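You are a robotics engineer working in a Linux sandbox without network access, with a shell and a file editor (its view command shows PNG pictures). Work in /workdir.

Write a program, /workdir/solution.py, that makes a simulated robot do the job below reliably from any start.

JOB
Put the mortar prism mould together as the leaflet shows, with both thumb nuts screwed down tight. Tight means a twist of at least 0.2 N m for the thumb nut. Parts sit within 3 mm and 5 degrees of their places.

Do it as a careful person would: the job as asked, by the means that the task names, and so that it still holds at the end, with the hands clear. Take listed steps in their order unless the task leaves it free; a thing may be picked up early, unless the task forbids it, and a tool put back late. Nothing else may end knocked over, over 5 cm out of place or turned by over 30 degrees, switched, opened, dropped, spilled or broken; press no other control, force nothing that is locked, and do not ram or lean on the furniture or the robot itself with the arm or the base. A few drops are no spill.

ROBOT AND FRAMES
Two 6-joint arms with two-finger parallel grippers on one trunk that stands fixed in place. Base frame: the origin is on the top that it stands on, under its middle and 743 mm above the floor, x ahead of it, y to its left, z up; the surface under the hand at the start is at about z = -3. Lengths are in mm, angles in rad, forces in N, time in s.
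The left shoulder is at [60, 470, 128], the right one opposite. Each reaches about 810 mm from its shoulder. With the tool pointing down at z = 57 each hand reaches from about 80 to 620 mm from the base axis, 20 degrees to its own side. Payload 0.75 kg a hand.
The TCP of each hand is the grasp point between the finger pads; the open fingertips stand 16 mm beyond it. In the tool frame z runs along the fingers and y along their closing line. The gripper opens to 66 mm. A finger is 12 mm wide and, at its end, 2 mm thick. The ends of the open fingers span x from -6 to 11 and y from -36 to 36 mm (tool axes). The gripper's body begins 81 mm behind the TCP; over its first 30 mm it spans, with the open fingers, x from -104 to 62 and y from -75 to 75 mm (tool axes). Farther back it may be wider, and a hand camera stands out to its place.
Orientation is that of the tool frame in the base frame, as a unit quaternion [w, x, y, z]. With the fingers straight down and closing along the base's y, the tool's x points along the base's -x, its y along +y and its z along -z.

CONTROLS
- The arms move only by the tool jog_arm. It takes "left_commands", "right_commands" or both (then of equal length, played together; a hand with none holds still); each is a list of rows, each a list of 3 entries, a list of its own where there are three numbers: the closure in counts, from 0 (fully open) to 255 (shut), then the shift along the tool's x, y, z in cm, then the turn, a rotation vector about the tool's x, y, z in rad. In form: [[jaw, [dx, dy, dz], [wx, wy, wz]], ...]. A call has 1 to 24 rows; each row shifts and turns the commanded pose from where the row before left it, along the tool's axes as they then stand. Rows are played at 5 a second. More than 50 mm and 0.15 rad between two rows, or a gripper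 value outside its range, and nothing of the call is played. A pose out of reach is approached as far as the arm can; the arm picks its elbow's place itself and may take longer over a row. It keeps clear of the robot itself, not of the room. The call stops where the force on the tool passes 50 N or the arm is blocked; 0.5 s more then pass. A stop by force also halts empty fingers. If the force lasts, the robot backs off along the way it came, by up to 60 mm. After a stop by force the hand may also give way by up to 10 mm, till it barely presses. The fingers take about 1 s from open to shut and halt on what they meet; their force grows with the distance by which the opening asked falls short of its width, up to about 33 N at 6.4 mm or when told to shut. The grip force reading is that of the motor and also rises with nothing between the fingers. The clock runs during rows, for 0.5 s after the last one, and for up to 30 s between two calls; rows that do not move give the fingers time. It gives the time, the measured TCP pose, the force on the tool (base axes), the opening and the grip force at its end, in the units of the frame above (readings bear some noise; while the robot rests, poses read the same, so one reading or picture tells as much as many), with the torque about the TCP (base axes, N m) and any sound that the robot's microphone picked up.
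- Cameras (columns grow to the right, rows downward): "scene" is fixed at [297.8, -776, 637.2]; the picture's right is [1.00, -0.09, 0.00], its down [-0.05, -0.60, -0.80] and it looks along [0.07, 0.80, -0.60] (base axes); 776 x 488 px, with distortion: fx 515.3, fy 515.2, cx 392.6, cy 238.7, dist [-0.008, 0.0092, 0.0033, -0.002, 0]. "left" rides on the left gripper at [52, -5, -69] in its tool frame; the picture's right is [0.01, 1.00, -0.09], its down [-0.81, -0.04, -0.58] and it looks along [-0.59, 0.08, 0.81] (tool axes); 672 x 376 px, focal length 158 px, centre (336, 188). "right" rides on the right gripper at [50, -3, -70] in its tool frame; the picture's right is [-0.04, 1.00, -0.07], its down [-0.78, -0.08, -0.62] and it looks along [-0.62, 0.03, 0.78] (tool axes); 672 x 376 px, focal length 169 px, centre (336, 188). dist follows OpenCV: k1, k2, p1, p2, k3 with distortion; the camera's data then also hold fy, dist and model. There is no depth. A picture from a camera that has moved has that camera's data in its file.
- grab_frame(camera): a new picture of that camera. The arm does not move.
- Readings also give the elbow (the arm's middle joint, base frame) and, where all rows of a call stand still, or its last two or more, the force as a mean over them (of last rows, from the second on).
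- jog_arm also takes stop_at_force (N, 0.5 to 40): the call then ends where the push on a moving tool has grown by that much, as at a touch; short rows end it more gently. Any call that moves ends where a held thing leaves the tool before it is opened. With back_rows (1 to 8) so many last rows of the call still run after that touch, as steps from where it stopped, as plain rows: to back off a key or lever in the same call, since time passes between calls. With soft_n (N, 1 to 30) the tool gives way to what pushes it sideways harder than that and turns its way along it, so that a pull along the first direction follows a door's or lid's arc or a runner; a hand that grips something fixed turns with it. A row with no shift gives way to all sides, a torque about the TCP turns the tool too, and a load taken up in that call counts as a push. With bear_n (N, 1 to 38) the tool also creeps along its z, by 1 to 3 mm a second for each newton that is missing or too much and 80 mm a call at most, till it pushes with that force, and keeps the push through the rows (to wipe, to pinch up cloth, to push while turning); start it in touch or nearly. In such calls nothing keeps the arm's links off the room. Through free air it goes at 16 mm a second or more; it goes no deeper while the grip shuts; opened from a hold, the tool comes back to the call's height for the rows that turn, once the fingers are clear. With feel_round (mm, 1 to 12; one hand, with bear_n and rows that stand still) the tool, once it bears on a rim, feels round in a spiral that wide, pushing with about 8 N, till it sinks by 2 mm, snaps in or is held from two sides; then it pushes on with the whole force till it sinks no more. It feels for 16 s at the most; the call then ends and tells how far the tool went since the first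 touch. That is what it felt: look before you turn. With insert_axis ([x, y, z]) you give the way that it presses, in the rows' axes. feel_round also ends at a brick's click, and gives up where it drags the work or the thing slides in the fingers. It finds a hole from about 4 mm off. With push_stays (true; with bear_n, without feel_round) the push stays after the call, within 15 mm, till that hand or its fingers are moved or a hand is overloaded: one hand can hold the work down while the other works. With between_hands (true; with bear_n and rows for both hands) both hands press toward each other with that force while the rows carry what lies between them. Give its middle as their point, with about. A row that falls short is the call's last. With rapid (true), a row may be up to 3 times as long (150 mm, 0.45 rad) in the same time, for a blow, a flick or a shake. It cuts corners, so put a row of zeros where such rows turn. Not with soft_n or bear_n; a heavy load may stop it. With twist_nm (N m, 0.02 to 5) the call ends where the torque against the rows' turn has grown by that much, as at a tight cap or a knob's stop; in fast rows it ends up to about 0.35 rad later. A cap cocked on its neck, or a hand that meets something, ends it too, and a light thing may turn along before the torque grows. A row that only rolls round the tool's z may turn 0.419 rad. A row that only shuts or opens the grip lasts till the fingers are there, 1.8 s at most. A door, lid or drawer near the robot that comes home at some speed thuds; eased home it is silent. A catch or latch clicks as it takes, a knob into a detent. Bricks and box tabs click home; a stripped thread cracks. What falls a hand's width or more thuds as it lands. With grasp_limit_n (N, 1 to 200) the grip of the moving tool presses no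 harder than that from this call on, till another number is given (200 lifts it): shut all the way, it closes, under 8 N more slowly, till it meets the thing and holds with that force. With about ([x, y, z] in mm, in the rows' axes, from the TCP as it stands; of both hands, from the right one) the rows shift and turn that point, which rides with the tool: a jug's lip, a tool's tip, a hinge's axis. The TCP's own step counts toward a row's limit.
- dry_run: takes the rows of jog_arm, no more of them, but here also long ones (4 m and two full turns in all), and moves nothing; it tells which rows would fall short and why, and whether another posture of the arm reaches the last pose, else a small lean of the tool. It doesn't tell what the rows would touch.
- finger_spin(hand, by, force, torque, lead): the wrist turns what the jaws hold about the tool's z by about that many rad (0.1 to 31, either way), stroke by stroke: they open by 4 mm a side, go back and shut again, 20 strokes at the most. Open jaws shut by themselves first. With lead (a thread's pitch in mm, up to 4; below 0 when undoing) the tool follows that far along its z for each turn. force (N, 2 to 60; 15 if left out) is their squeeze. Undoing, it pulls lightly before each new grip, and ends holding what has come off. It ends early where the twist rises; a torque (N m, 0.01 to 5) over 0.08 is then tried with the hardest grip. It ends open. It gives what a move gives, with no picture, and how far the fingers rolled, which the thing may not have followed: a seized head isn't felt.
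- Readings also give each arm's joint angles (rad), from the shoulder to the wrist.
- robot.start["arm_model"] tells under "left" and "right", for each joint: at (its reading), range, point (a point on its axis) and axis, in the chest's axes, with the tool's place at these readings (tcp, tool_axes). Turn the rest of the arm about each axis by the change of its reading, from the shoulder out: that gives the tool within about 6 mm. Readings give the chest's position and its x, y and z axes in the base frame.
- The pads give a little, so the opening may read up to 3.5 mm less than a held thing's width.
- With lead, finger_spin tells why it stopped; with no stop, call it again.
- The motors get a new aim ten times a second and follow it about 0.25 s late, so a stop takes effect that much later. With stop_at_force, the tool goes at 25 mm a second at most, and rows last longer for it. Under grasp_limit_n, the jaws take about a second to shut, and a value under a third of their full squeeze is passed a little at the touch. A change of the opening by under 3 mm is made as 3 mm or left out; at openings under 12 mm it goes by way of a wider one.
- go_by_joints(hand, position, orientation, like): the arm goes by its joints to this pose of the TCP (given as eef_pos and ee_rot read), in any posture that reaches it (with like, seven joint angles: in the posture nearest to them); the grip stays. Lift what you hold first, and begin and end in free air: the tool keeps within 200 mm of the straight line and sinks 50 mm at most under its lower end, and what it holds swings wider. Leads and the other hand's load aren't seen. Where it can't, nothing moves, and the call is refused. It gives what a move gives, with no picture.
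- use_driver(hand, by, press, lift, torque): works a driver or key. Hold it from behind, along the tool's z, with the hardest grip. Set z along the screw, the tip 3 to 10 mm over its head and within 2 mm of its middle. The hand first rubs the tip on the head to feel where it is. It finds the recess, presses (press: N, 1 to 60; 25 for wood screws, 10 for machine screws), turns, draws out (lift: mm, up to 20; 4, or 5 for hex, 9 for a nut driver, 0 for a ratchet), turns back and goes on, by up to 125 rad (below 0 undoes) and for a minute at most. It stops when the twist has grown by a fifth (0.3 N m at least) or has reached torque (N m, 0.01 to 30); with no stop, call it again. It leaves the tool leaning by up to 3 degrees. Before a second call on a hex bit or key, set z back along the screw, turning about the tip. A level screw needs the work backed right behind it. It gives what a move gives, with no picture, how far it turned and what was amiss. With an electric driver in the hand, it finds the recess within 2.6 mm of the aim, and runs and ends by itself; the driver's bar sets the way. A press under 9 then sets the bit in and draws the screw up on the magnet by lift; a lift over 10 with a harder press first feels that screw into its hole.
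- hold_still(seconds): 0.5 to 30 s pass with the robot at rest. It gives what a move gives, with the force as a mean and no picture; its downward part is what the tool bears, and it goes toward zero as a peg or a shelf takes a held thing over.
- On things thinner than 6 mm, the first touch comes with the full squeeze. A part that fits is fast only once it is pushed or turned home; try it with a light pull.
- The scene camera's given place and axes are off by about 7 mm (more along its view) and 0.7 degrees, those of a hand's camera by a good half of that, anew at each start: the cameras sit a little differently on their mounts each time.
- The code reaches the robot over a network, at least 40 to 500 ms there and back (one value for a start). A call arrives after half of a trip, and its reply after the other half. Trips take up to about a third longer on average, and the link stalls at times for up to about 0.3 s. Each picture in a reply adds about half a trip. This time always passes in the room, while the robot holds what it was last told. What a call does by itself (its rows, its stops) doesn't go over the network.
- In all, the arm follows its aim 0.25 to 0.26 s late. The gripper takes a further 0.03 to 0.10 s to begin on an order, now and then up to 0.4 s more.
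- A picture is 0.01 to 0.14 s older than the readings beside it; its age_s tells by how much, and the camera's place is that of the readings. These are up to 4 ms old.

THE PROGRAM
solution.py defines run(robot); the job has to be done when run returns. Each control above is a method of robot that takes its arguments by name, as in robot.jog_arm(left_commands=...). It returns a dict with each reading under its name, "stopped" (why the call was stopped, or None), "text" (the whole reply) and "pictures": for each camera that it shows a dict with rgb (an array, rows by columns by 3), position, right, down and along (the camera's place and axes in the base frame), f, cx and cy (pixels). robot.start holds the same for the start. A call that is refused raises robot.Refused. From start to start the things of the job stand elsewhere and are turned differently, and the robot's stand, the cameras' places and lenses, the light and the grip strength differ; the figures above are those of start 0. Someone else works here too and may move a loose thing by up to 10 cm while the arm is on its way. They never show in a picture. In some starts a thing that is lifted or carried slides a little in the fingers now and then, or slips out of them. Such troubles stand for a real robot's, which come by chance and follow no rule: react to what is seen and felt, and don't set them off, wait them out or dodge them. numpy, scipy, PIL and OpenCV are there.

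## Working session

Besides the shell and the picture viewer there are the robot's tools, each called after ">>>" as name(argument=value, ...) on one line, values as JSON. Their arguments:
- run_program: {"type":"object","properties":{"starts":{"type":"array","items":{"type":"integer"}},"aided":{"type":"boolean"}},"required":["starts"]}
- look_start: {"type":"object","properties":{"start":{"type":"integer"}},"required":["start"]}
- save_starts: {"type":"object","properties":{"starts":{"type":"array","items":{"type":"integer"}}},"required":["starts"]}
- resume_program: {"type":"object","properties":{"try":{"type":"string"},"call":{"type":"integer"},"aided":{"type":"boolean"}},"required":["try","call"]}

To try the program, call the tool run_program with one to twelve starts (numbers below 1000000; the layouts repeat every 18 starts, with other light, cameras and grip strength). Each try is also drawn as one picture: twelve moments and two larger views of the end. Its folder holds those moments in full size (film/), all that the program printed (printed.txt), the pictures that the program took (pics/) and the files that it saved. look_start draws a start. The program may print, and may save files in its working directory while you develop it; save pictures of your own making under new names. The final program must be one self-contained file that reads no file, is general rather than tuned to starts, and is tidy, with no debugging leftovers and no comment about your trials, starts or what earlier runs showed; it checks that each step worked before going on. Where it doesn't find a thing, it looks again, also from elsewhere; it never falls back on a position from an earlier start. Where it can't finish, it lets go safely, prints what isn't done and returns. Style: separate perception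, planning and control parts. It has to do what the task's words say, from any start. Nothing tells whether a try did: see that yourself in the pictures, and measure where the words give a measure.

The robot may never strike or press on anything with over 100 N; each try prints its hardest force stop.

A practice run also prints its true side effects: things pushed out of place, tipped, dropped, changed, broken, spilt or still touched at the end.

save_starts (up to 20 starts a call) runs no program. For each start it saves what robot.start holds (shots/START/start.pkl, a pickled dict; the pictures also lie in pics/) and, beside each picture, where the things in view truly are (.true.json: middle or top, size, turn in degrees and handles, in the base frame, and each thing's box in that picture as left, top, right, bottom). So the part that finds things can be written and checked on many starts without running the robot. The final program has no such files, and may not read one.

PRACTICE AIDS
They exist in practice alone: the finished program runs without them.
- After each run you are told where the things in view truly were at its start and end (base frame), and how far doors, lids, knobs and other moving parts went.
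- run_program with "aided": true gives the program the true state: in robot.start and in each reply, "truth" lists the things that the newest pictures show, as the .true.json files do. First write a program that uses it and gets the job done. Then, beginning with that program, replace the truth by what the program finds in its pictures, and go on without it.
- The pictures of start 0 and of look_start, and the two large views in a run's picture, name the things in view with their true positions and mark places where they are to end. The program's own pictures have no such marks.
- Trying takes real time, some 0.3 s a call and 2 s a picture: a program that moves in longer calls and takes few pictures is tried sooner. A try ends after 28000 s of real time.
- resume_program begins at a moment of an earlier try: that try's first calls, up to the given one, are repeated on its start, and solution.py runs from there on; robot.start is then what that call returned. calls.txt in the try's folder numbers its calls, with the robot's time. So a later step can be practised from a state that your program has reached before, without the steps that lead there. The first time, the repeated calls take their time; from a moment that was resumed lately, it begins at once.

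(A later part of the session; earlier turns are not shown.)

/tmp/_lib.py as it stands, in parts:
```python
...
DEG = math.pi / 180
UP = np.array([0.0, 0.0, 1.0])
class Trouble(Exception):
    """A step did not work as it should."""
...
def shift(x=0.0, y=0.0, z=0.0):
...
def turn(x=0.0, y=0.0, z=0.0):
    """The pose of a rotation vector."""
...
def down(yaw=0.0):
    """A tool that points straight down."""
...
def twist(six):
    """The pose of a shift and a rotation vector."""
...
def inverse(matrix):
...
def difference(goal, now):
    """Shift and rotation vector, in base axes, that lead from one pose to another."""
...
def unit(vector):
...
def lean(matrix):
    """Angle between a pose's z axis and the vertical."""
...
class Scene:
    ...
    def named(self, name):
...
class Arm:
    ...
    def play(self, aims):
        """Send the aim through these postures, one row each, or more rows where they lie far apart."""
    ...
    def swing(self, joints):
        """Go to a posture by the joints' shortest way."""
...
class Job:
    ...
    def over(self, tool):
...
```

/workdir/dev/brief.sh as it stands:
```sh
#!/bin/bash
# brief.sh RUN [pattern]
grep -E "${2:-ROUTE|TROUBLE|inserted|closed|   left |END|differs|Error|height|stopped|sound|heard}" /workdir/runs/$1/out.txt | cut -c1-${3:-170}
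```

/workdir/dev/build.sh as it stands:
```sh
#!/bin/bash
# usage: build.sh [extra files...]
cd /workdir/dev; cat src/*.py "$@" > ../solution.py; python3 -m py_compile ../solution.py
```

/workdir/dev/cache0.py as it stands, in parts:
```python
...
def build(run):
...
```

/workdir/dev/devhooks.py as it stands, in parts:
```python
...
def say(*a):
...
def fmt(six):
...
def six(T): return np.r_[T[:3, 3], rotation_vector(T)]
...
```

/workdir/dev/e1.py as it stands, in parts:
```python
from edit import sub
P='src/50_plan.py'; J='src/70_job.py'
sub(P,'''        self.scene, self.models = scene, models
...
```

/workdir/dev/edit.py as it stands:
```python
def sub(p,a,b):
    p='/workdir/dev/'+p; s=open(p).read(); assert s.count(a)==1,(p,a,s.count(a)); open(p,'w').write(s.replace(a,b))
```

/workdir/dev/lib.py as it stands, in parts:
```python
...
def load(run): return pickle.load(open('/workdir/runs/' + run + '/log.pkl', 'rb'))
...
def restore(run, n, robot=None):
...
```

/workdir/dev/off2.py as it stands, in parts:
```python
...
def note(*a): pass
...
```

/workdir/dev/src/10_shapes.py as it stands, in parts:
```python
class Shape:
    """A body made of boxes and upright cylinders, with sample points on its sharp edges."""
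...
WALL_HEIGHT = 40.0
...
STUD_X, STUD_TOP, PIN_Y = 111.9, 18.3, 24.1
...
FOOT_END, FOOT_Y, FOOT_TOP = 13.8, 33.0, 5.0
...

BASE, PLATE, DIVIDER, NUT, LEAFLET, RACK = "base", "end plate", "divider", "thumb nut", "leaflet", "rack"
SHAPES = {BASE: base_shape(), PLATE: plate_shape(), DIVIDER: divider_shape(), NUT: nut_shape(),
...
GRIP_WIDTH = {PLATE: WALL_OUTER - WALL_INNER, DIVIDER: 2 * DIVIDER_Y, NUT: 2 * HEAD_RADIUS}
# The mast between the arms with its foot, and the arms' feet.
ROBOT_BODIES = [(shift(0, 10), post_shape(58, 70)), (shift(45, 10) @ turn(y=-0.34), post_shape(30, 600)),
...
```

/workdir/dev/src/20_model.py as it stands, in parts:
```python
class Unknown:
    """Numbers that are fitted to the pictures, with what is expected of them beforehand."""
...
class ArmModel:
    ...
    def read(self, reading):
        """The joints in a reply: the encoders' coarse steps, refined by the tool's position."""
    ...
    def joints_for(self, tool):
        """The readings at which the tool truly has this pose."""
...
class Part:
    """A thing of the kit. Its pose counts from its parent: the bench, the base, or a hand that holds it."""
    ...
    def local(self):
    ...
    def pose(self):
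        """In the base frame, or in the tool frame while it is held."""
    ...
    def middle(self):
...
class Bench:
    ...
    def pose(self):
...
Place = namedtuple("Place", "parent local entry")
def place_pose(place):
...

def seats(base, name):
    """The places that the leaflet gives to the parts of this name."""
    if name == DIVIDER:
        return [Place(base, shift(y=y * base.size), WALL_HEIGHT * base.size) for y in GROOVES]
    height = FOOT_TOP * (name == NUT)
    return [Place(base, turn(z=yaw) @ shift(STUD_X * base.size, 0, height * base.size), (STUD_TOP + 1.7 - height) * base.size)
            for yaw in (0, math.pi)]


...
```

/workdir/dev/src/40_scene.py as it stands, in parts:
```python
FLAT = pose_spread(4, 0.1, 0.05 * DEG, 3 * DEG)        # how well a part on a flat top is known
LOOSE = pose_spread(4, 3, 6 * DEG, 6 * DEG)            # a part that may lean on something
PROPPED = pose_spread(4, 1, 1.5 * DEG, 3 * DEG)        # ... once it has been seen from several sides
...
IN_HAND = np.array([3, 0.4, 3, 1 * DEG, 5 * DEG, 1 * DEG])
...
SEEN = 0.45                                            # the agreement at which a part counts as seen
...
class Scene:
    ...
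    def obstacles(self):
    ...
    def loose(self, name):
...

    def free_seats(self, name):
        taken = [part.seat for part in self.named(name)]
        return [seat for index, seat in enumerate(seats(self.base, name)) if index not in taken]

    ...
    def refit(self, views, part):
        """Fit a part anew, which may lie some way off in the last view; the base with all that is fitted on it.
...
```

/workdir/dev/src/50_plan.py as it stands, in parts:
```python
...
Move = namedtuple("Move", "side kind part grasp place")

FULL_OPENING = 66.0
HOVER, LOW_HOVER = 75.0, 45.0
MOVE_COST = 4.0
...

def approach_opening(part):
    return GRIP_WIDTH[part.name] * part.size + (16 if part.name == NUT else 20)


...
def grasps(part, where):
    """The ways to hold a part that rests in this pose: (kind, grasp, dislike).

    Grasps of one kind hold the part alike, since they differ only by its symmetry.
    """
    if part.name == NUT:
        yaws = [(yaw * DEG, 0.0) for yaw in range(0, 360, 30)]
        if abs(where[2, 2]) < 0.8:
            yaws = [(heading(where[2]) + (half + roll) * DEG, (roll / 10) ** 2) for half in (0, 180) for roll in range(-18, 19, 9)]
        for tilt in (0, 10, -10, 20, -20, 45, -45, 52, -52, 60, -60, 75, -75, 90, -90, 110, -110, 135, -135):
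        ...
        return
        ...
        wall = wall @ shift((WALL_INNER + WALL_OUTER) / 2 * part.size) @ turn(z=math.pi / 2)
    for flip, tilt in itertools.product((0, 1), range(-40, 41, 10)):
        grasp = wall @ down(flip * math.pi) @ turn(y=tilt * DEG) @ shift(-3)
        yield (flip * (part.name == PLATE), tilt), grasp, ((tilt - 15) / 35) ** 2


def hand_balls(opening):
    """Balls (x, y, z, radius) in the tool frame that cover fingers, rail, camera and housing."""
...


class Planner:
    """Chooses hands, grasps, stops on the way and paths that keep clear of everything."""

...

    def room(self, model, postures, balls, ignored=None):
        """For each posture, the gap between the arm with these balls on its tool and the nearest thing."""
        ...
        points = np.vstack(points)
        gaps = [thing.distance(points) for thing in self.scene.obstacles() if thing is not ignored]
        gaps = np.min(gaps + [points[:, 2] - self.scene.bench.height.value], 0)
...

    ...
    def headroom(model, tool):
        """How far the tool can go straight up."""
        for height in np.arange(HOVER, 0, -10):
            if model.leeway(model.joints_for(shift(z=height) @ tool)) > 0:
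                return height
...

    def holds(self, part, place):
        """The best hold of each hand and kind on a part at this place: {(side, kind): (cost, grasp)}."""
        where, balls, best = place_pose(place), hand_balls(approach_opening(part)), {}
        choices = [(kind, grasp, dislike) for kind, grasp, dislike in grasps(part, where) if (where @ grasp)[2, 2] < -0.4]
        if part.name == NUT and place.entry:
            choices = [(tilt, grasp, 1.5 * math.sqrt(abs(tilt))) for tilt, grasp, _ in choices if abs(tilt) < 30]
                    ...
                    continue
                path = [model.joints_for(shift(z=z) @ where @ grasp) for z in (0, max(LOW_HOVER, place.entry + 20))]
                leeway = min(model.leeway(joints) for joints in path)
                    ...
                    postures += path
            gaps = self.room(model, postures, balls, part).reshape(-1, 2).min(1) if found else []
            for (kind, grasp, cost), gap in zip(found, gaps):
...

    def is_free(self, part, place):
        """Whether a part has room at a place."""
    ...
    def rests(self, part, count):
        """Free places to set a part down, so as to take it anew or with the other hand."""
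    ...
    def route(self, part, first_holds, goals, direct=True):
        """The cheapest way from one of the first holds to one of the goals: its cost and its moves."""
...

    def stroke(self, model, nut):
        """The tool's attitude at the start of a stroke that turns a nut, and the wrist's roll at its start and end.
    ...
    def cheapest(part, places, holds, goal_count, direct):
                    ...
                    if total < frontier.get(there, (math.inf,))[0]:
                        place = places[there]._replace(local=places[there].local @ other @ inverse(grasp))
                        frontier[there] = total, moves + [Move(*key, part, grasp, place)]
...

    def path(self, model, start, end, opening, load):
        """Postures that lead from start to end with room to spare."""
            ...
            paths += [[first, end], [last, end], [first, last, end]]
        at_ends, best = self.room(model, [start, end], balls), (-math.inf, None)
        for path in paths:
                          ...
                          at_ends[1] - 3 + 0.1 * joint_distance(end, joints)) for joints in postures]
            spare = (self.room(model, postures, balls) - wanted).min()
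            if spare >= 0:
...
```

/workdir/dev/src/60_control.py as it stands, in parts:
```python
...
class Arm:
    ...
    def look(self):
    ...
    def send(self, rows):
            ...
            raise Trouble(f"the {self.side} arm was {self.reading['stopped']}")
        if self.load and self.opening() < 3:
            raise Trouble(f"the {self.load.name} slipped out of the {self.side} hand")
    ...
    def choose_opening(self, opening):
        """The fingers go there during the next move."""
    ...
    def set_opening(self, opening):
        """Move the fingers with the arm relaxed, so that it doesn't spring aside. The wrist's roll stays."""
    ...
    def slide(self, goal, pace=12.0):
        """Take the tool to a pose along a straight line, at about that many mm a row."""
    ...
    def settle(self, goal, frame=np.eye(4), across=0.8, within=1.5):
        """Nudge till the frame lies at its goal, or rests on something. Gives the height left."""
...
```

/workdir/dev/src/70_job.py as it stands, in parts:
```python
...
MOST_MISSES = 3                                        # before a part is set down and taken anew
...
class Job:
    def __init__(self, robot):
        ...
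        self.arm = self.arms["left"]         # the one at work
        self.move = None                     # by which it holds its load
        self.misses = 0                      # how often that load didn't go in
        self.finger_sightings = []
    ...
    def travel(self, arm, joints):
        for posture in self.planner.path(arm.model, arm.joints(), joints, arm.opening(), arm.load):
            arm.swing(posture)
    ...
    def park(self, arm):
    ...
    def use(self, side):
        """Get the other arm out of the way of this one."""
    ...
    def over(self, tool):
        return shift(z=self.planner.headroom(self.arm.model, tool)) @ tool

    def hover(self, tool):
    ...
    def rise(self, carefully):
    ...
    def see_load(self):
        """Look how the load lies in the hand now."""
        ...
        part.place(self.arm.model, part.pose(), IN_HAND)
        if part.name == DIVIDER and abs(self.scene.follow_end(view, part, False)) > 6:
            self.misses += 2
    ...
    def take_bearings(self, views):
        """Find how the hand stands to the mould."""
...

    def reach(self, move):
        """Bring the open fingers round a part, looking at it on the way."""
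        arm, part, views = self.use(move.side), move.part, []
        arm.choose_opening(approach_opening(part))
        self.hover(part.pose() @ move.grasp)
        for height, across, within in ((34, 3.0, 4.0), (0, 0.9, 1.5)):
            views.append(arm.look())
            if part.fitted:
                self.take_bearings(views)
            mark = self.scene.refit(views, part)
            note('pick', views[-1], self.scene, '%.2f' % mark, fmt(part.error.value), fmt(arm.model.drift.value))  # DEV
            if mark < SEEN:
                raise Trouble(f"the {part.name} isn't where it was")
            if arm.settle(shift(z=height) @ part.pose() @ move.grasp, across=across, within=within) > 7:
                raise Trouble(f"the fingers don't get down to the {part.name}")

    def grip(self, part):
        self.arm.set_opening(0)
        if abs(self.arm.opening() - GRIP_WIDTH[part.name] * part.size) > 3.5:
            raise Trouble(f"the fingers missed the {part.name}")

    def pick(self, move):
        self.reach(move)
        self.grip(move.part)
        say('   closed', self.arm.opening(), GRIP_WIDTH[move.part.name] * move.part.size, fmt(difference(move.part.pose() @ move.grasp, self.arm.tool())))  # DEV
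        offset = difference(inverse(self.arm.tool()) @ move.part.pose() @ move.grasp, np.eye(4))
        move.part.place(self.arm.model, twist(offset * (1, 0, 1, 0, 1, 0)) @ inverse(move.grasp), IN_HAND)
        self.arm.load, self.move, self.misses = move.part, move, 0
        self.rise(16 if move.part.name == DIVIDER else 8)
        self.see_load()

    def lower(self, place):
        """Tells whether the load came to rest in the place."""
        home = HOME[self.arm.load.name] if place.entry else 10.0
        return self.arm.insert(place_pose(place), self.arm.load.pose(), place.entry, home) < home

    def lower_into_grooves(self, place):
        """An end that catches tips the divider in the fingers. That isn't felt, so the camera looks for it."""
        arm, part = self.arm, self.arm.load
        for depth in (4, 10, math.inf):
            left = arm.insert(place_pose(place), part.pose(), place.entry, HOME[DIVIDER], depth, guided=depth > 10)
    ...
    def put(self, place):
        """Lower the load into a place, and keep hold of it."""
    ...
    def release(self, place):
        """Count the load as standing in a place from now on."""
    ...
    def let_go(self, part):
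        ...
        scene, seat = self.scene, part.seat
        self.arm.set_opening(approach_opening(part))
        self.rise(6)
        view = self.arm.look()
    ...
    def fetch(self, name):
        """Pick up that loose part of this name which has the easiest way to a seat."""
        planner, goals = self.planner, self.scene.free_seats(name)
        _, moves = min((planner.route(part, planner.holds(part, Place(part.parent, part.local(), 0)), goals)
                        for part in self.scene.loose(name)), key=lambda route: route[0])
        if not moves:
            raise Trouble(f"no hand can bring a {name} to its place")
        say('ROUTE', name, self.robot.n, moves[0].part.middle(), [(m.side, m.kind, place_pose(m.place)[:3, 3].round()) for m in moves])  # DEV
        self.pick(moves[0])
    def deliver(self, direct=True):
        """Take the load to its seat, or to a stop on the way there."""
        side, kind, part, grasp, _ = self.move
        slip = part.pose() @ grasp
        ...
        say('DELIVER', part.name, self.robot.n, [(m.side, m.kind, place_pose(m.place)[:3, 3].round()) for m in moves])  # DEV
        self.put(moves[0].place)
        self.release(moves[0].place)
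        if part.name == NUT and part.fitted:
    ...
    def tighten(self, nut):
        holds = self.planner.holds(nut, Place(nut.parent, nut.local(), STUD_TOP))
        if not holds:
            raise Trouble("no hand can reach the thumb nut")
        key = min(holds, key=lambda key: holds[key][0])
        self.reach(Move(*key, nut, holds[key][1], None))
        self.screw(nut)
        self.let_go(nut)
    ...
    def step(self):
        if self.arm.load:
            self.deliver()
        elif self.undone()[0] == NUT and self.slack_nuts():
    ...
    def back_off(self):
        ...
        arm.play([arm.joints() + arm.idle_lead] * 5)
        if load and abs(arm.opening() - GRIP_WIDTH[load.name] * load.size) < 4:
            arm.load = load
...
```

```bash
cd /workdir/dev; cat > /tmp/ed.py <<'EOF'
from edit import sub
S,P,J,V='src/10_shapes.py','src/50_plan.py','src/70_job.py','src/40_scene.py'
sub(S,'''BASE, PLATE, DIVIDER, NUT, LEAFLET, RACK = ''','''# A finger from its tip up: z, its back and front, its thickness. Balls (x, y, z, radius) round rail, camera and housing.
FINGER = ((14, -3, 10, 2), (7, -5, 11, 5), (0, -6, 13, 8), (-10, -9, 15, 12), (-22, -13, 17, 18), (-35, -18, 20, 23),
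          (-50, -24, 32, 23), (-65, -26, 45, 23))
HOUSING = (*((x, y, -96, 24) for x in (-12, 18) for y in range(-60, 61, 24)), (56, -12, -77, 22), (56, 12, -77, 22),
           (-90, 0, -108, 28), (-82, 0, -135, 38), (-50, 0, -125, 34), (0, 0, -135, 45), (0, 0, -170, 45))


def hand_balls(opening):
    """Balls (x, y, z, radius) in the tool frame that cover a hand."""
    fingers = [(x, side * (opening / 2 + y), z, 1.5 - z / 15) for z, back, front, thick in FINGER
               for x in np.linspace(back, front, 2 + (front - back) // 15) for side in (-1, 1) for y in (0, thick)]
    return np.vstack([fingers, HOUSING])


def hand_shape(opening):
    shape = Shape()
    for (end, *_), (z, back, front, thick) in zip(FINGER, FINGER[1:]):
        shape.boxes.append(((back, -opening / 2 - thick, z), (front, opening / 2 + thick, end)))
    shape.cylinders = [(x, y, radius, z - 0.7 * radius, z + 0.7 * radius) for x, y, z, radius in HOUSING]
    return shape


BASE, PLATE, DIVIDER, NUT, LEAFLET, RACK = ''')
sub(S,'''# The mast between''','''EDGE_WIDTH = {PLATE: FOOT_TOP, DIVIDER: WALL_HEIGHT}
# The mast between''')
s=open(P).read()
a=s.index('def hand_balls'); b=s.index('class Planner')
s=s[:a]+'''def before(tool, distance):
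    """The pose from which a tool comes to this one: from above, or along its pads if they lean much."""
    roll = tool[2, 1] * is_rolled(tool)
    return shift(*distance * unit(UP - roll * tool[:3, 1])) @ tool


def is_rolled(tool):
    return abs(tool[2, 1]) > 0.35


'''+s[b:]
open(P,'w').write(s)
sub(P,'''def approach_opening(part):
    return GRIP_WIDTH[part.name] * part.size + (16 if part.name == NUT else 20)
''','''def grip_width(part, kind=None):
    return (EDGE_WIDTH if kind == EDGEWISE else GRIP_WIDTH)[part.name] * part.size


def approach_opening(part, kind=None):
    return grip_width(part, kind) + (16 if part.name == NUT else 20)
''')
sub(P,'''FULL_OPENING = 66.0
''','''EDGEWISE = "edgewise"                    # the kind of grasp for a part that has fallen over
FULL_OPENING = 66.0
''')
sub(P,'''    for flip, tilt in itertools.product((0, 1), range(-40, 41, 10)):
        grasp = wall @ down(flip * math.pi) @ turn(y=tilt * DEG) @ shift(-3)
        yield (flip * (part.name == PLATE), tilt), grasp, ((tilt - 15) / 35) ** 2
''','''    asides = (0, -12, 12, -24, 24) if lean(where) > 20 * DEG else (0,)
    for flip, tilt, aside in itertools.product((0, 1), range(-40, 41, 10), asides):
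        grasp = wall @ shift(aside) @ down(flip * math.pi) @ turn(y=tilt * DEG) @ shift(-3)
        yield (flip * (part.name == PLATE), tilt), grasp, ((tilt - 15) / 35) ** 2 + (aside / 14) ** 2


def edge_grasps(part):
    """A fallen end plate is taken by its foot, and a divider by its long edges, leaving room for the other hand."""
    if part.name == PLATE:
        spots = [shift((FOOT_END - 18) * part.size, 0, FOOT_TOP / 2 * part.size) @ turn(z=math.pi / 2)]
    else:
        spots = [shift(z=WALL_HEIGHT / 2 * part.size) @ turn(z=yaw) for yaw in (0, math.pi)]
    liked = 30 * (part.name == DIVIDER)
    for spot, yaw, tilt in itertools.product(spots, (0, math.pi), range(-40, 41, 10)):
        grasp = spot @ turn(x=math.pi / 2) @ down(yaw) @ shift(-tilt * liked / 130) @ turn(y=tilt * DEG) @ shift(-5, 0, -12)
        yield EDGEWISE, grasp, ((abs(tilt) - liked) / 15) ** 2
''')
sub(P,'''    def room(self, model, postures, balls, ignored=None):''','''    def room(self, model, postures, balls, ignored=None, others=()):''')
sub(P,'''for thing in self.scene.obstacles() if thing is not ignored]''','''for thing in (*self.scene.obstacles(), *others) if thing is not ignored]''')
sub(P,'''        """How far the tool can go straight up."""
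        for height in np.arange(HOVER, 0, -10):
            if model.leeway(model.joints_for(shift(z=height) @ tool)) > 0:''','''        """How far the tool can go up."""
        for height in np.arange(HOVER, 0, -10):
            if model.leeway(model.joints_for(before(tool, height))) > 0:''')
sub(P,'''    def holds(self, part, place):
        """The best hold of each hand and kind on a part at this place: {(side, kind): (cost, grasp)}."""
        where, balls, best = place_pose(place), hand_balls(approach_opening(part)), {}
        choices = [(kind, grasp, dislike) for kind, grasp, dislike in grasps(part, where) if (where @ grasp)[2, 2] < -0.4]
''','''    def holds(self, part, place, manner=None, others=()):
        """The best hold of each hand and kind on a part at this place: {(side, kind): (cost, grasp)}."""
        where, balls, best = place_pose(place), hand_balls(approach_opening(part, manner)), {}
        choices = edge_grasps(part) if manner == EDGEWISE else grasps(part, where)
        choices = [(kind, grasp, dislike) for kind, grasp, dislike in choices if (where @ grasp)[2, 2] < -0.4]
''')
sub(P,'''model.joints_for(shift(z=z) @ where @ grasp) for z''','''model.joints_for(before(where @ grasp, z)) for z''')
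sub(P,'''self.room(model, postures, balls, part).reshape''','''self.room(model, postures, balls, part, others).reshape''')
sub(P,'''local=places[there].local @ other @ inverse(grasp))''','''local=places[there].local @ pose(other[:3, :3] @ grasp[:3, :3].T))''')
sub(P,'''    def stroke(self, model, nut):''','''    def meeting(self, model, part):
        """A posture in which an arm holds out its load so that the other can take it by its wall, and that one's move."""
        scene, random, found = self.scene, np.random.default_rng(self.variation), []
        opening = grip_width(part, EDGEWISE) + 8
        for x, y, z, yaw, roll, tilt in random.uniform((220, -70, 110, 0, 0.7, -0.7), (440, 70, 240, 6.3, 0.9, 0.7), (1500, 6)):
            tool = shift(x, y, z) @ down(yaw) @ turn(x=roll * np.sign(part.pose()[1, 2])).T @ turn(y=tilt)
            joints, where = model.joints_for(tool), tool @ part.pose()
            leeway = min(model.leeway(joints), model.leeway(model.joints_for(tool @ shift(z=-LOW_HOVER))))
            if where[1, 2] * np.sign(model.shoulder[1]) > -0.5 or leeway < 0.1 or len(found) > 150:
                continue
            if self.room(model, [joints], np.vstack([hand_balls(opening), (0, 0, 0, 90)]))[0] > 10:
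                place = Place(scene.bench, inverse(scene.bench.pose()) @ where, 0)
                found += [(cost + 7 * math.exp(-leeway / 0.15) + z / 100, joints, Move(side, kind, part, grasp, None))
                          for (side, kind), (cost, grasp) in self.holds(part, place, None, [scene.hand(tool, opening)]).items()
                          if side != model.side]
        if not found:
            raise Trouble("the hands can't meet")
        return min(found, key=lambda entry: entry[0])[1:]

    def stroke(self, model, nut):''')
sub(P,'''    def path(self, model, start, end, opening, load):''','''    def path(self, model, start, end, opening, load, others):''')
sub(P,'''self.room(model, [start, end], balls), (''','''self.room(model, [start, end], balls, None, others), (''')
sub(P,'''(self.room(model, postures, balls) - wanted)''','''(self.room(model, postures, balls, None, others) - wanted)''')
sub(V,'''    def free_seats(self, name):''','''    def hand(self, tool, opening):
        """A hand as a thing to keep clear of."""
        return Part("hand", Unknown(1, 1), self.bench, inverse(self.bench.pose()) @ tool, FLAT, hand_shape(opening))

    def free_seats(self, name):''')
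sub(J,'''        self.move = None                     # by which it holds its load
''','''        self.move = None                     # by which it holds its load, with the place that this came from
''')
sub(J,'''        for posture in self.planner.path(arm.model, arm.joints(), joints, arm.opening(), arm.load):''','''        others = [self.scene.hand(other.tool(), other.opening()) for other in self.arms.values() if other is not arm]
        for posture in self.planner.path(arm.model, arm.joints(), joints, arm.opening(), arm.load, others):''')
sub(J,'''        return shift(z=self.planner.headroom(self.arm.model, tool)) @ tool''','''        return before(tool, self.planner.headroom(self.arm.model, tool))''')
sub(J,'''        if part.name == DIVIDER and abs(self.scene.follow_end''','''        if part.name == DIVIDER and self.move.kind != EDGEWISE and abs(self.scene.follow_end''')
s=open(J).read()
a=s.index('    def reach(self'); b=s.index('    def lower(self')
s=s[:a]+'''    def reach(self, move):
        """Bring the open fingers round a part, looking at it on the way."""
        arm, part, views = self.arms[move.side], move.part, []
        self.arm, self.move = arm, move
        arm.choose_opening(approach_opening(part, move.kind))
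        self.hover(part.pose() @ move.grasp)
        for height, across, within in ((34, 3.0, 4.0), (0, 0.9, 1.5)):
            views.append(arm.look())
            if part.fitted:
                self.take_bearings(views)
            mark = self.scene.refit(views, part)
            note('pick', views[-1], self.scene, '%.2f' % mark, fmt(part.error.value), fmt(arm.model.drift.value))  # DEV
            if mark < SEEN:
                raise Trouble(f"the {part.name} isn't where it was")
            goal = before(part.pose() @ move.grasp, height)
            if is_rolled(goal):
                arm.slide(goal, 5.0)
            if arm.settle(goal, across=across, within=within) > 7:
                raise Trouble(f"the fingers don't get down to the {part.name}")

    def grip(self, part):
        self.arm.set_opening(0)
        if not self.has_hold(part):
            raise Trouble(f"the fingers missed the {part.name}")

    def has_hold(self, part):
        return abs(self.arm.opening() - grip_width(part, self.move.kind)) < 3.7

    def take(self, move):
        part = move.part
        self.reach(move)
        self.grip(part)
        say('   closed', self.arm.opening(), grip_width(part, move.kind), fmt(difference(part.pose() @ move.grasp, self.arm.tool())))  # DEV
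        offset = difference(inverse(self.arm.tool()) @ part.pose() @ move.grasp, np.eye(4))
        self.arm.load, self.move, self.misses = part, move._replace(place=resting_place(part)), 0
        part.place(self.arm.model, twist(offset * (1, 0, 1, 0, 1, 0)) @ inverse(move.grasp), IN_HAND)

    def pick(self, move):
        self.use(move.side)
        self.take(move)
        self.rise(16 if move.part.name == DIVIDER else 8)
        self.see_load()

    def hand_over(self):
        """A part that was picked up lying goes to the other hand, which can stand it up."""
        giver, part, held, bench = self.arm, self.arm.load, self.move, self.scene.bench
        self.misses += 1
        joints, move = self.planner.meeting(giver.model, part)
        say('MEET', self.robot.n, joints, fmt(six(giver.model.tool(joints))), move.kind, move.grasp[:3, 3])  # DEV
        self.travel(giver, joints)
        self.see_load()
        in_hand = part.pose()
        part.place(bench, inverse(bench.pose()) @ giver.tool() @ in_hand, LOOSE)
        try:
            self.take(move)
        except Trouble:
            part.place(giver.model, in_hand, IN_HAND)
            self.arm, self.move = giver, held
            self.withdraw(self.arms[move.side])
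            raise
        self.misses = MOST_MISSES
        self.withdraw(giver)
        self.see_load()

    def withdraw(self, arm):
        """Take a hand away from the part that the other one holds."""
        arm.load = None
        arm.set_opening(arm.opening() + 8)
        arm.slide(arm.tool() @ shift(z=-LOW_HOVER), 6.0)
        self.park(arm)

'''+s[b:]
open(J,'w').write(s)
sub(J,'''        self.arm.set_opening(approach_opening(part))
        self.rise(6)''','''        self.arm.set_opening(approach_opening(part, self.move.kind))
        self.rise(6)''')
sub(J,'''        planner, goals = self.planner, self.scene.free_seats(name)
        _, moves = min((planner.route(part, planner.holds(part, Place(part.parent, part.local(), 0)), goals)
                        for part in self.scene.loose(name)), key=lambda route: route[0])
        if not moves:
            raise Trouble(f"no hand can bring a {name} to its place")
''','''        planner, goals, parts = self.planner, self.scene.free_seats(name), self.scene.loose(name)
        routes = [planner.route(part, planner.holds(part, resting_place(part)), goals) for part in parts]
        if name != NUT and not any(moves for _, moves in routes):
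            routes = [planner.easiest(part, resting_place(part), EDGEWISE) for part in parts]
        _, moves = min(routes, key=lambda route: route[0])
        if not moves:
            self.scene.parts = [part for part in self.scene.parts if part not in parts]
            raise Trouble(f"no hand can bring the {name} to its place")
''')
sub(J,'''        side, kind, part, grasp, _ = self.move''','''        side, kind, part, grasp, origin = self.move''')
sub(J,'''        """Take the load to its seat, or to a stop on the way there."""''','''        """Take the load to its seat or to a stop on the way there; failing that, back where it came from."""''')
sub(J,'''        if not moves:
            raise Trouble(f"there is no place for the {part.name}")
''','''        place = moves[0].place if moves else origin
''')
sub(J,'''        self.put(moves[0].place)
        self.release(moves[0].place)''','''        self.put(place)
        self.release(place)''')
sub(J,'''        holds = self.planner.holds(nut, Place(nut.parent, nut.local(), STUD_TOP))
        if not holds:
            raise Trouble("no hand can reach the thumb nut")
        key = min(holds, key=lambda key: holds[key][0])
        self.reach(Move(*key, nut, holds[key][1], None))
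''','''        _, moves = self.planner.easiest(nut, Place(nut.parent, nut.local(), STUD_TOP))
        if not moves:
            raise Trouble("no hand can reach the thumb nut")
        self.use(moves[0].side)
        self.reach(moves[0])
''')
sub(J,'''        if self.arm.load:
            self.deliver()''','''        if self.arm.load and self.move.kind == EDGEWISE and self.misses < MOST_MISSES:
            self.hand_over()
        elif self.arm.load:
            self.deliver()''')
sub(J,'''        if load and abs(arm.opening() - GRIP_WIDTH[load.name] * load.size) < 4:''','''        if load and self.has_hold(load):''')
sub(P,'''    def is_free(self, part, place):''','''    def easiest(self, part, place, manner=None):
        """The best hold on a part at this place, as a route of one move."""
        routes = [(cost, [Move(*key, part, grasp, place)]) for key, (cost, grasp) in self.holds(part, place, manner).items()]
        return min(routes, key=lambda route: route[0], default=(math.inf, []))

    def is_free(self, part, place):''')
sub('src/20_model.py','''def seats(base, name):''','''def resting_place(part):
    return Place(part.parent, part.local(), 0)


def seats(base, name):''')
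sub('src/60_control.py','self.opening() < 3:','self.opening() < 2:')
EOF
PYTHONPATH=. python3 /tmp/ed.py
cat > t11.py <<'EOF'
exec(open('lib.py').read())
job=restore('024_start38',int(sorted(glob.glob('../runs/024_start38/job_*'))[-3][-8:-4]))
sc,pl=job.scene,job.planner
rnd=np.random.default_rng(0)
for name in (DIVIDER,PLATE):
  for k in range(8):
    lying = shift(z=4.8*sc.size)@turn(x=math.pi/2) if name==DIVIDER else shift(z=31*sc.size)@turn(y=-math.pi/2)
    while 1:
        p=Part(name,sc.scale,sc.bench,shift(rnd.uniform(150,520),rnd.uniform(-400,400))@turn(z=rnd.uniform(0,6.3))@lying,PROPPED)
        if pl.is_free(p,resting_place(p)): break
    t=time.time(); c,mv=pl.easiest(p,resting_place(p),EDGEWISE)
    if not mv: print(name,p.middle(),'no hold'); continue
    m=mv[0]; model=job.arms[m.side].model; mid=p.middle(); tl=180-lean(p.pose()@m.grasp)/DEG; p.place(model,inverse(m.grasp),IN_HAND)
    try:
        j,m2=pl.meeting(model,p); T=model.tool(j); T2=T@p.pose()@m2.grasp; o=job.arms[m2.side].model; j2=o.joints_for(T2)
        print(name[:3],mid.round(),'c%.1f tilt %.0f'%(c,tl),m.side[0],T[:3,3].round(),j,'|',m2.kind,m2.grasp[:3,3].round(),j2,'gap %.1f'%pl.room(o,[j2],hand_balls(30),None,[sc.hand(T,grip_width(p,EDGEWISE)+8)])[0],'%.1fs'%(time.time()-t))
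    except Trouble as e: print(name,mid,e)
EOF
python3 t11.py
```

```text
div [ 391. -203.   -6.] c3.2 tilt 20 r [265. -21. 181.] [ 1.45  0.44  1.47 -1.02  1.07 -0.51] | (0, 10) [-27.   0.  30.] [-0.88  0.78  0.83 -0.74  1.39  0.1 ] gap 10.4 4.0s
div [ 448. -371.   -6.] c2.3 tilt 30 r [293.  40. 149.] [ 1.04  0.53  1.34  0.5   0.64 -2.16] | (0, 10) [15.  0. 30.] [-0.83  0.28  1.84 -1.14  0.68 -2.45] gap 0.7 3.3s
div [ 378. -113.   -6.] c2.7 tilt 20 r [248. -39. 183.] [ 1.37  0.22  1.72 -0.9   0.67 -0.41] | (0, 20) [27.  0. 30.] [-0.96  0.42  1.53 -0.97  0.84 -2.37] gap 7.7 3.0s
div [ 465. -204.   -6.] c3.5 tilt 20 r [267.  39. 146.] [ 1.36  0.52  1.43 -0.87  0.68  2.59] | (0, 20) [-27.   0.  30.] [-0.78  0.79  1.   -0.76  1.59 -0.02] gap 7.7 3.4s
div [ 280. -261.   -6.] c2.2 tilt 20 r [248. -39. 183.] [ 1.37  0.22  1.72 -0.9   0.67 -0.41] | (0, 20) [27.  0. 30.] [-0.96  0.42  1.53 -0.97  0.84 -2.37] gap 7.7 3.0s
div [ 451. -234.   -6.] c3.5 tilt 20 r [265. -21. 181.] [ 1.45  0.44  1.47 -1.02  1.07 -0.51] | (0, 10) [-27.   0.  30.] [-0.88  0.78  0.83 -0.74  1.39  0.1 ] gap 10.4 4.1s
div [ 310. -258.   -6.] c2.9 tilt 20 r [265. -21. 181.] [ 1.45  0.44  1.47 -1.02  1.07 -0.51] | (0, 10) [-27.   0.  30.] [-0.88  0.78  0.83 -0.74  1.39  0.1 ] gap 10.4 4.2s
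div [ 347. -152.   -6.] c3.2 tilt 20 r [229.   4. 170.] [0.91 0.73 1.04 0.92 1.53 0.19] | (0, 20) [27.  0. 30.] [-1.54  0.35  1.54  0.83  0.85  0.59] gap 11.4 3.6s
end [ 497. -288.    0.] c0.4 tilt 0 r [267.  39. 146.] [ 1.36  0.52  1.43 -0.87  0.68  2.59] | (0, 0) [-25.   3.  31.] [-0.76  0.46  1.49 -0.77  1.14  0.46] gap 2.8 2.1s
end [ 357. -213.    0.] c0.3 tilt 0 r [265. -21. 181.] [ 1.45  0.44  1.47 -1.02  1.07 -0.51] | (0, 0) [-25.   3.  31.] [-0.85  0.56  1.23 -0.81  1.12  0.63] gap 2.8 2.0s
end [ 465. -233.    0.] c0.5 tilt 0 r [267.  39. 146.] [ 1.36  0.52  1.43 -0.87  0.68  2.59] | (0, 0) [-25.   3.  31.] [-0.76  0.46  1.49 -0.77  1.14  0.46] gap 2.8 2.1s
end [ 397. -162.    0.] c0.3 tilt 0 r [267.  39. 146.] [ 1.36  0.52  1.43 -0.87  0.68  2.59] | (0, 0) [-25.   3.  31.] [-0.76  0.46  1.49 -0.77  1.14  0.46] gap 2.8 2.1s
end [ 486. -284.    0.] c0.5 tilt 0 r [267.  39. 146.] [ 1.36  0.52  1.43 -0.87  0.68  2.59] | (0, 0) [-25.   3.  31.] [-0.76  0.46  1.49 -0.77  1.14  0.46] gap 2.8 2.1s
end [ 251. -169.    0.] c0.2 tilt 0 r [267.  39. 146.] [ 1.36  0.52  1.43 -0.87  0.68  2.59] | (0, 0) [-25.   3.  31.] [-0.76  0.46  1.49 -0.77  1.14  0.46] gap 2.8 2.1s
end [ 456. -218.    0.] c0.5 tilt 0 r [267.  39. 146.] [ 1.36  0.52  1.43 -0.87  0.68  2.59] | (0, 0) [-25.   3.  31.] [-0.76  0.46  1.49 -0.77  1.14  0.46] gap 2.8 2.1s
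end [ 383. -241.    0.] c0.2 tilt 0 r [265. -21. 181.] [ 1.45  0.44  1.47 -1.02  1.07 -0.51] | (0, 0) [-25.   3.  31.] [-0.85  0.56  1.23 -0.81  1.12  0.63] gap 2.8 2.0s
```

```bash
cd /workdir/dev; cat > /tmp/ed.py <<'EOF'
from edit import sub
sub('src/50_plan.py','(aside / 14) ** 2','(aside / 20) ** 2')
sub('src/10_shapes.py','((back, -opening / 2 - thick, z), (front, opening / 2 + thick, end))','((back - 2, -opening / 2 - thick, z), (front + 2, opening / 2 + thick, end))')
EOF
PYTHONPATH=. python3 /tmp/ed.py
cat > devdrop.py <<'EOF'
MOST_TROUBLES = 14
DROPS = {PLATE: ['topple', 'swing'], NUT: [], DIVIDER: ['topple', 'swing', 'swing']}
SKIP_NUTS = True
if SKIP_NUTS:
    _undone = Job.undone; Job.undone = lambda self: [n for n in _undone(self) if n != NUT]
_deliver, _dropped = Job.deliver, set()
def _deliver_with_drop(self, direct=True):
    arm, part = self.arm, self.arm.load
    k = sum(p.fitted for p in self.scene.named(part.name))
    if (part.name, k) in _dropped or k >= len(DROPS[part.name]) or self.move.kind == EDGEWISE or self.robot.start['t'] > 1: return _deliver(self, direct)
    _dropped.add((part.name, k)); rnd = np.random.default_rng(self.robot.n)
    if DROPS[part.name][k] == 'topple':
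        self.planner.variation += self.robot.n
        for place in self.planner.rests(part, 60):
            where = shift(z=28) @ place_pose(place) @ (turn(y=-0.6) if part.name == PLATE else turn(x=0.5))
            joints = arm.model.joints_for(where @ inverse(part.pose()))
            if arm.model.leeway(joints) > 0.2 and where[0, 3] > 170 and self.planner.room(arm.model, [joints], hand_balls(66))[0] > 15: break
        self.travel(arm, joints)
    else:
        _, moves = self.planner.route(part, {self.move[:2]: (0.0, self.move.grasp)}, self.scene.free_seats(part.name))
        end = arm.model.joints_for(self.over(place_pose(moves[0].place) @ inverse(part.pose())))
        end = self.planner.path(arm.model, arm.joints(), end, arm.opening(), arm.load, [])[0]
        arm.swing(arm.joints() + rnd.uniform(0.15, 1) * (end - arm.joints()))
    say('DROP', part.name, DROPS[part.name][k], self.robot.n, arm.tool()[:3, 3])
    arm.choose_opening(66 if DROPS[part.name][k] == 'topple' else arm.opening() + 6); arm.play([arm.aim] * 5)
    arm.slide(shift(z=25) @ arm.tool()); arm.set_opening(0); raise Trouble('dropped')
Job.deliver = _deliver_with_drop
EOF
./build.sh devhooks.py devrun.py devdrop.py
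```

```text
(no output)
```

>>> run_program(starts=[38,41], aided=true)

```text
start 38: the program ran to its end; ended at 1629 s after 1177 calls; force stops 0; side effects: none; picture: runs/025_start38/film.png
truly, at the start (base frame, mm): mould base middle [275.0, 34.0, 10.0], turned 8.0 degrees; end plate middle [334.0, -202.0, 14.0], turned -111.0 degrees; end plate middle [263.0, -392.0, 14.0], turned -159.0 degrees; mould divider middle [279.0, 339.0, 23.0], turned 2.0 degrees; mould divider middle [281.0, 293.0, 23.0], turned 2.0 degrees; mould divider middle [283.0, 248.0, 23.0], turned 2.0 degrees; mould divider middle [284.0, 203.0, 23.0], turned 2.0 degrees; thumb nut middle [479.0, 46.0, 7.0], turned 170.0 degrees; thumb nut middle [488.0, 188.0, 7.0], turned -116.0 degrees; leaflet middle [649.0, 74.0, 129.0], turned -88.0 degrees
truly, at the end (base frame, mm): mould base middle [275.0, 34.0, 10.0], turned 8.0 degrees; end plate middle [375.0, 48.0, 28.0], turned 8.0 degrees; end plate middle [174.0, 20.0, 28.0], turned -172.0 degrees; mould divider middle [278.0, 9.0, 28.0], turned -172.0 degrees; mould divider middle [264.0, 108.0, 28.0], turned 8.0 degrees; mould divider middle [285.0, -39.0, 28.0], turned 8.0 degrees; mould divider middle [272.0, 59.0, 28.0], turned -172.0 degrees; thumb nut middle [480.0, 54.0, 7.0], turned 87.0 degrees; thumb nut middle [488.0, 188.0, 7.0], turned -116.0 degrees
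Trouble: the right arm was stopped in row 5 (right hand): the held thing left the tool; the commanded pose is now the measured one.
Trouble: the end plate slipped out of the right hand.
Trouble: the end plate slipped out of the right hand.
Trouble: the divider slipped out of the left hand.
Trouble: the divider slipped out of the left hand.
Trouble: the fingers missed the divider.
Trouble: the divider slipped out of the right hand.
Trouble: the divider didn't stay where it was put.
Trouble: the divider didn't stay where it was put.
Trouble: the left arm was stopped in row 1 (left hand): the arm was blocked (hand on the other arm); the commanded pose is now the measured one.
Trouble: the left arm was stopped in row 1 (left hand): the arm was blocked (hand on the other arm); the commanded pose is now the measured one.
Trouble: the fingers don't get down to the divider.
Trouble: the right arm was stopped in row 8 (right hand): the held thing left the tool; the commanded pose is now the measured one.
END True []

start 41: the program ran to its end; ended at 880 s after 627 calls; force stops 0; side effects: none; picture: runs/025_start41/film.png
truly, at the start (base frame, mm): mould base middle [243.0, -6.0, 11.0], turned 85.0 degrees; end plate middle [392.0, -238.0, 15.0], turned -17.0 degrees; end plate middle [150.0, -265.0, 15.0], turned -21.0 degrees; mould divider middle [327.0, 367.0, 25.0], turned -5.0 degrees; mould divider middle [323.0, 319.0, 25.0], turned -5.0 degrees; mould divider middle [319.0, 271.0, 25.0], turned -5.0 degrees; mould divider middle [315.0, 223.0, 25.0], turned -5.0 degrees; thumb nut middle [423.0, 28.0, 8.0], turned 95.0 degrees; thumb nut middle [546.0, 419.0, 7.0], turned -149.0 degrees; leaflet middle [592.0, -122.0, 123.0], turned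 -98.0 degrees
truly, at the end (base frame, mm): mould base middle [243.0, -6.0, 11.0], turned 85.0 degrees; end plate middle [436.0, -224.0, 15.0], turned -19.0 degrees; end plate middle [183.0, -178.0, 15.0], turned -102.0 degrees; mould divider middle [327.0, 367.0, 25.0], turned -5.0 degrees; mould divider middle [323.0, 319.0, 25.0], turned -5.0 degrees; mould divider middle [319.0, 271.0, 25.0], turned -5.0 degrees; mould divider middle [315.0, 223.0, 25.0], turned -5.0 degrees; thumb nut middle [423.0, 28.0, 8.0], turned 95.0 degrees; thumb nut middle [546.0, 419.0, 7.0], turned -149.0 degrees
Trouble: dropped.
Trouble: the right arm was stopped in row 15 (right hand): the held thing left the tool; the commanded pose is now the measured one.
Trouble: the right hand doesn't come up.
Trouble: the end plate isn't where it was.
Trouble: the end plate isn't where it was.
Trouble: the end plate isn't where it was.
Trouble: the end plate isn't where it was.
Trouble: the fingers don't get down to the end plate.
Trouble: the fingers don't get down to the end plate.
Trouble: the fingers don't get down to the end plate.
Trouble: the fingers don't get down to the end plate.
Trouble: the fingers don't get down to the end plate.
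Trouble: the fingers don't get down to the end plate.
Trouble: the fingers don't get down to the end plate.
Trouble: the fingers don't get down to the end plate.
END False ['end plate', 'end plate', 'divider', 'divider', 'divider', 'divider']
```

```bash
cd /workdir/dev; P="ROUTE|DELIVER|TROUBLE|inserted|closed|   left |END|differs|DROP|MEET|  new |\] pick"; ./brief.sh 025_start41 "$P" 150 | sed -n '9,75p'
```

```text
ROUTE end plate 45 [ 138.08 -260.93   10.82] [('right', (0, 10), array([ 231., -122.,    4.]))]
  [000] pick 0.93 [-0.9 -2.3 0.1 | -0.02 -0.12 0.02] [-0.3 -0.0 1.0 | -0.36 0.04 -0.06]
  [001] pick 0.92 [-1.0 -2.5 0.2 | -0.08 -0.18 0.05] [-0.4 0.0 1.3 | -0.52 0.12 -0.11]
   closed 11.2 11.456307634701938 [0.4 -0.5 0.8 | -0.09 0.15 0.12]
DROP end plate topple 67 [ 167.61 -243.92   32.43]
TROUBLE 71 dropped
   truth differs 215 end plate [179.0, -208.0, 25.0] 67.0 40
TROUBLE 84 the right arm was stopped in row 15 (right hand): the held thing left the tool; the commanded pose is now the measured one
   truth differs 226 end plate [166.0, -221.0, 15.0] -123.0 0
TROUBLE 111 the right hand doesn't come up
   truth differs 226 end plate [166.0, -221.0, 15.0] -123.0 0
     new end plate [ 144.79 -215.01   31.43] lean 61 novelty 0.93 0.62
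ROUTE end plate 150 [ 379.91 -233.71   10.82] [('right', (0, 10), array([ 231., -122.,    4.]))]
  [015] pick 0.00 [0.0 0.0 0.0 | 0.00 0.00 0.00] [0.0 0.0 0.0 | 0.00 0.00 0.00]
TROUBLE 152 the end plate isn't where it was
   truth differs 21 end plate [166.0, -221.0, 15.0] -123.0 0
ROUTE end plate 163 [ 379.91 -233.71   10.82] [('right', (0, 10), array([ 231., -122.,    4.]))]
  [020] pick 0.00 [0.0 0.0 0.0 | 0.00 0.00 0.00] [0.0 0.0 0.0 | 0.00 0.00 0.00]
TROUBLE 166 the end plate isn't where it was
   truth differs 21 end plate [166.0, -221.0, 15.0] -123.0 0
ROUTE end plate 177 [ 379.91 -233.71   10.82] [('right', (0, 10), array([ 231., -122.,    4.]))]
  [025] pick 0.00 [0.0 0.0 0.0 | 0.00 0.00 0.00] [0.0 0.0 0.0 | 0.00 0.00 0.00]
TROUBLE 181 the end plate isn't where it was
   truth differs 21 end plate [166.0, -221.0, 15.0] -123.0 0
ROUTE end plate 194 [ 379.91 -233.71   10.82] [('right', (0, 10), array([ 231., -122.,    4.]))]
  [030] pick 0.40 [2.3 2.8 0.0 | 0.00 0.00 -1.11] [-0.3 -0.1 -0.1 | 0.08 -0.27 0.15]
TROUBLE 197 the end plate isn't where it was
   truth differs 21 end plate [166.0, -221.0, 15.0] -123.0 0
ROUTE end plate 214 [ 382.16 -230.95   10.84] [('right', (0, 10), array([ 234., -122.,    4.]))]
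  [035] pick 0.87 [-0.8 -0.3 0.0 | -0.06 -0.07 0.16] [-0.1 -0.1 0.3 | -0.24 -0.18 -0.05]
  [036] pick 0.83 [-1.9 -0.5 0.1 | -0.10 -0.08 -0.08] [-0.4 0.2 0.3 | -0.49 0.02 0.07]
TROUBLE 265 the fingers don't get down to the end plate
   truth differs 16 end plate [166.0, -221.0, 15.0] -123.0 0
     new end plate [ 171.67 -211.23   11.33] lean 0 novelty 1.00 0.88
     new end plate [ 389.33 -230.44   11.01] lean 0 novelty 1.00 0.75
ROUTE end plate 278 [ 171.25 -210.84   10.82] [('right', (1, 10), array([ 230., -121.,    4.]))]
  [041] pick 0.88 [1.4 -0.9 0.1 | -0.15 0.08 0.27] [-0.3 -0.1 0.6 | 0.52 0.01 0.16]
  [042] pick 0.90 [0.3 -1.4 0.2 | -0.30 0.22 -0.16] [-1.3 -0.2 0.8 | 0.21 0.21 0.45]
TROUBLE 307 the fingers don't get down to the end plate
     new end plate [ 173.99 -195.49   10.99] lean 1 novelty 1.00 0.93
ROUTE end plate 321 [ 174.21 -195.34   10.82] [('right', (1, 10), array([ 232., -122.,    4.]))]
  [047] pick 0.88 [0.9 -0.3 0.1 | -0.12 0.05 0.25] [-0.3 -0.0 1.0 | 0.42 -0.02 0.12]
  [048] pick 0.88 [-0.3 -0.6 0.2 | -0.25 0.16 -0.13] [-1.3 -0.1 1.0 | 0.19 0.09 0.41]
TROUBLE 353 the fingers don't get down to the end plate
     new end plate [ 181.33 -178.87   10.49] lean 1 novelty 0.98 0.93
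ROUTE end plate 367 [ 389.18 -230.92   10.82] [('right', (0, 10), array([ 231., -122.,    4.]))]
  [053] pick 0.89 [-0.9 -0.2 0.0 | -0.05 -0.07 -0.07] [-0.1 -0.1 0.4 | -0.21 -0.15 -0.05]
TROUBLE 392 the fingers don't get down to the end plate
ROUTE end plate 405 [ 388.78 -230.14   10.82] [('right', (0, 10), array([ 230., -121.,    3.]))]
  [058] pick 0.87 [-0.8 -1.2 0.0 | -0.04 -0.08 0.06] [-0.2 -0.0 0.2 | -0.25 -0.12 -0.07]
  [059] pick 0.87 [-1.4 -1.0 0.1 | -0.06 -0.06 -0.21] [-0.6 -0.2 0.3 | -0.45 0.01 0.14]
TROUBLE 454 the fingers don't get down to the end plate
     new end plate [ 397.84 -226.79   10.55] lean 0 novelty 1.00 0.89
ROUTE end plate 467 [ 180.89 -177.63   10.82] [('right', (0, 10), array([ 230., -121.,    3.]))]
  [064] pick 0.82 [-0.8 -0.9 0.1 | -0.11 0.02 -0.06] [-0.1 0.1 1.0 | -0.39 0.03 -0.04]
  [065] pick 0.86 [-1.5 -1.0 0.2 | -0.28 0.06 -0.30] [0.2 0.5 1.5 | -0.22 0.05 0.23]
TROUBLE 497 the fingers don't get down to the end plate
     new end plate [ 184.38 -167.3     9.98] lean 1 novelty 0.95 0.93
ROUTE end plate 511 [ 397.93 -227.46   10.82] [('right', (0, 10), array([ 231., -122.,    3.]))]
  [070] pick 0.89 [-1.1 -0.4 0.0 | -0.04 -0.08 -0.09] [-0.1 -0.1 0.2 | -0.25 -0.10 -0.07]
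  [071] pick 0.86 [-1.9 -0.4 0.1 | -0.06 -0.06 -0.27] [-0.5 0.0 0.3 | -0.46 0.05 0.10]
TROUBLE 560 the fingers don't get down to the end plate
     new end plate [ 409.19 -223.72   10.15] lean 0 novelty 1.00 0.87
ROUTE end plate 573 [ 408.77 -223.44   10.82] [('right', (0, 10), array([ 230., -121.,    3.]))]
  [076] pick 0.89 [-0.6 -0.9 0.0 | -0.05 -0.10 -0.08] [-0.1 -0.0 0.1 | -0.32 -0.12 -0.08]
  [077] pick 0.83 [-1.9 -0.9 0.1 | -0.11 -0.04 -0.34] [-0.7 0.3 0.1 | -0.58 0.08 0.19]
TROUBLE 622 the fingers don't get down to the end plate
```

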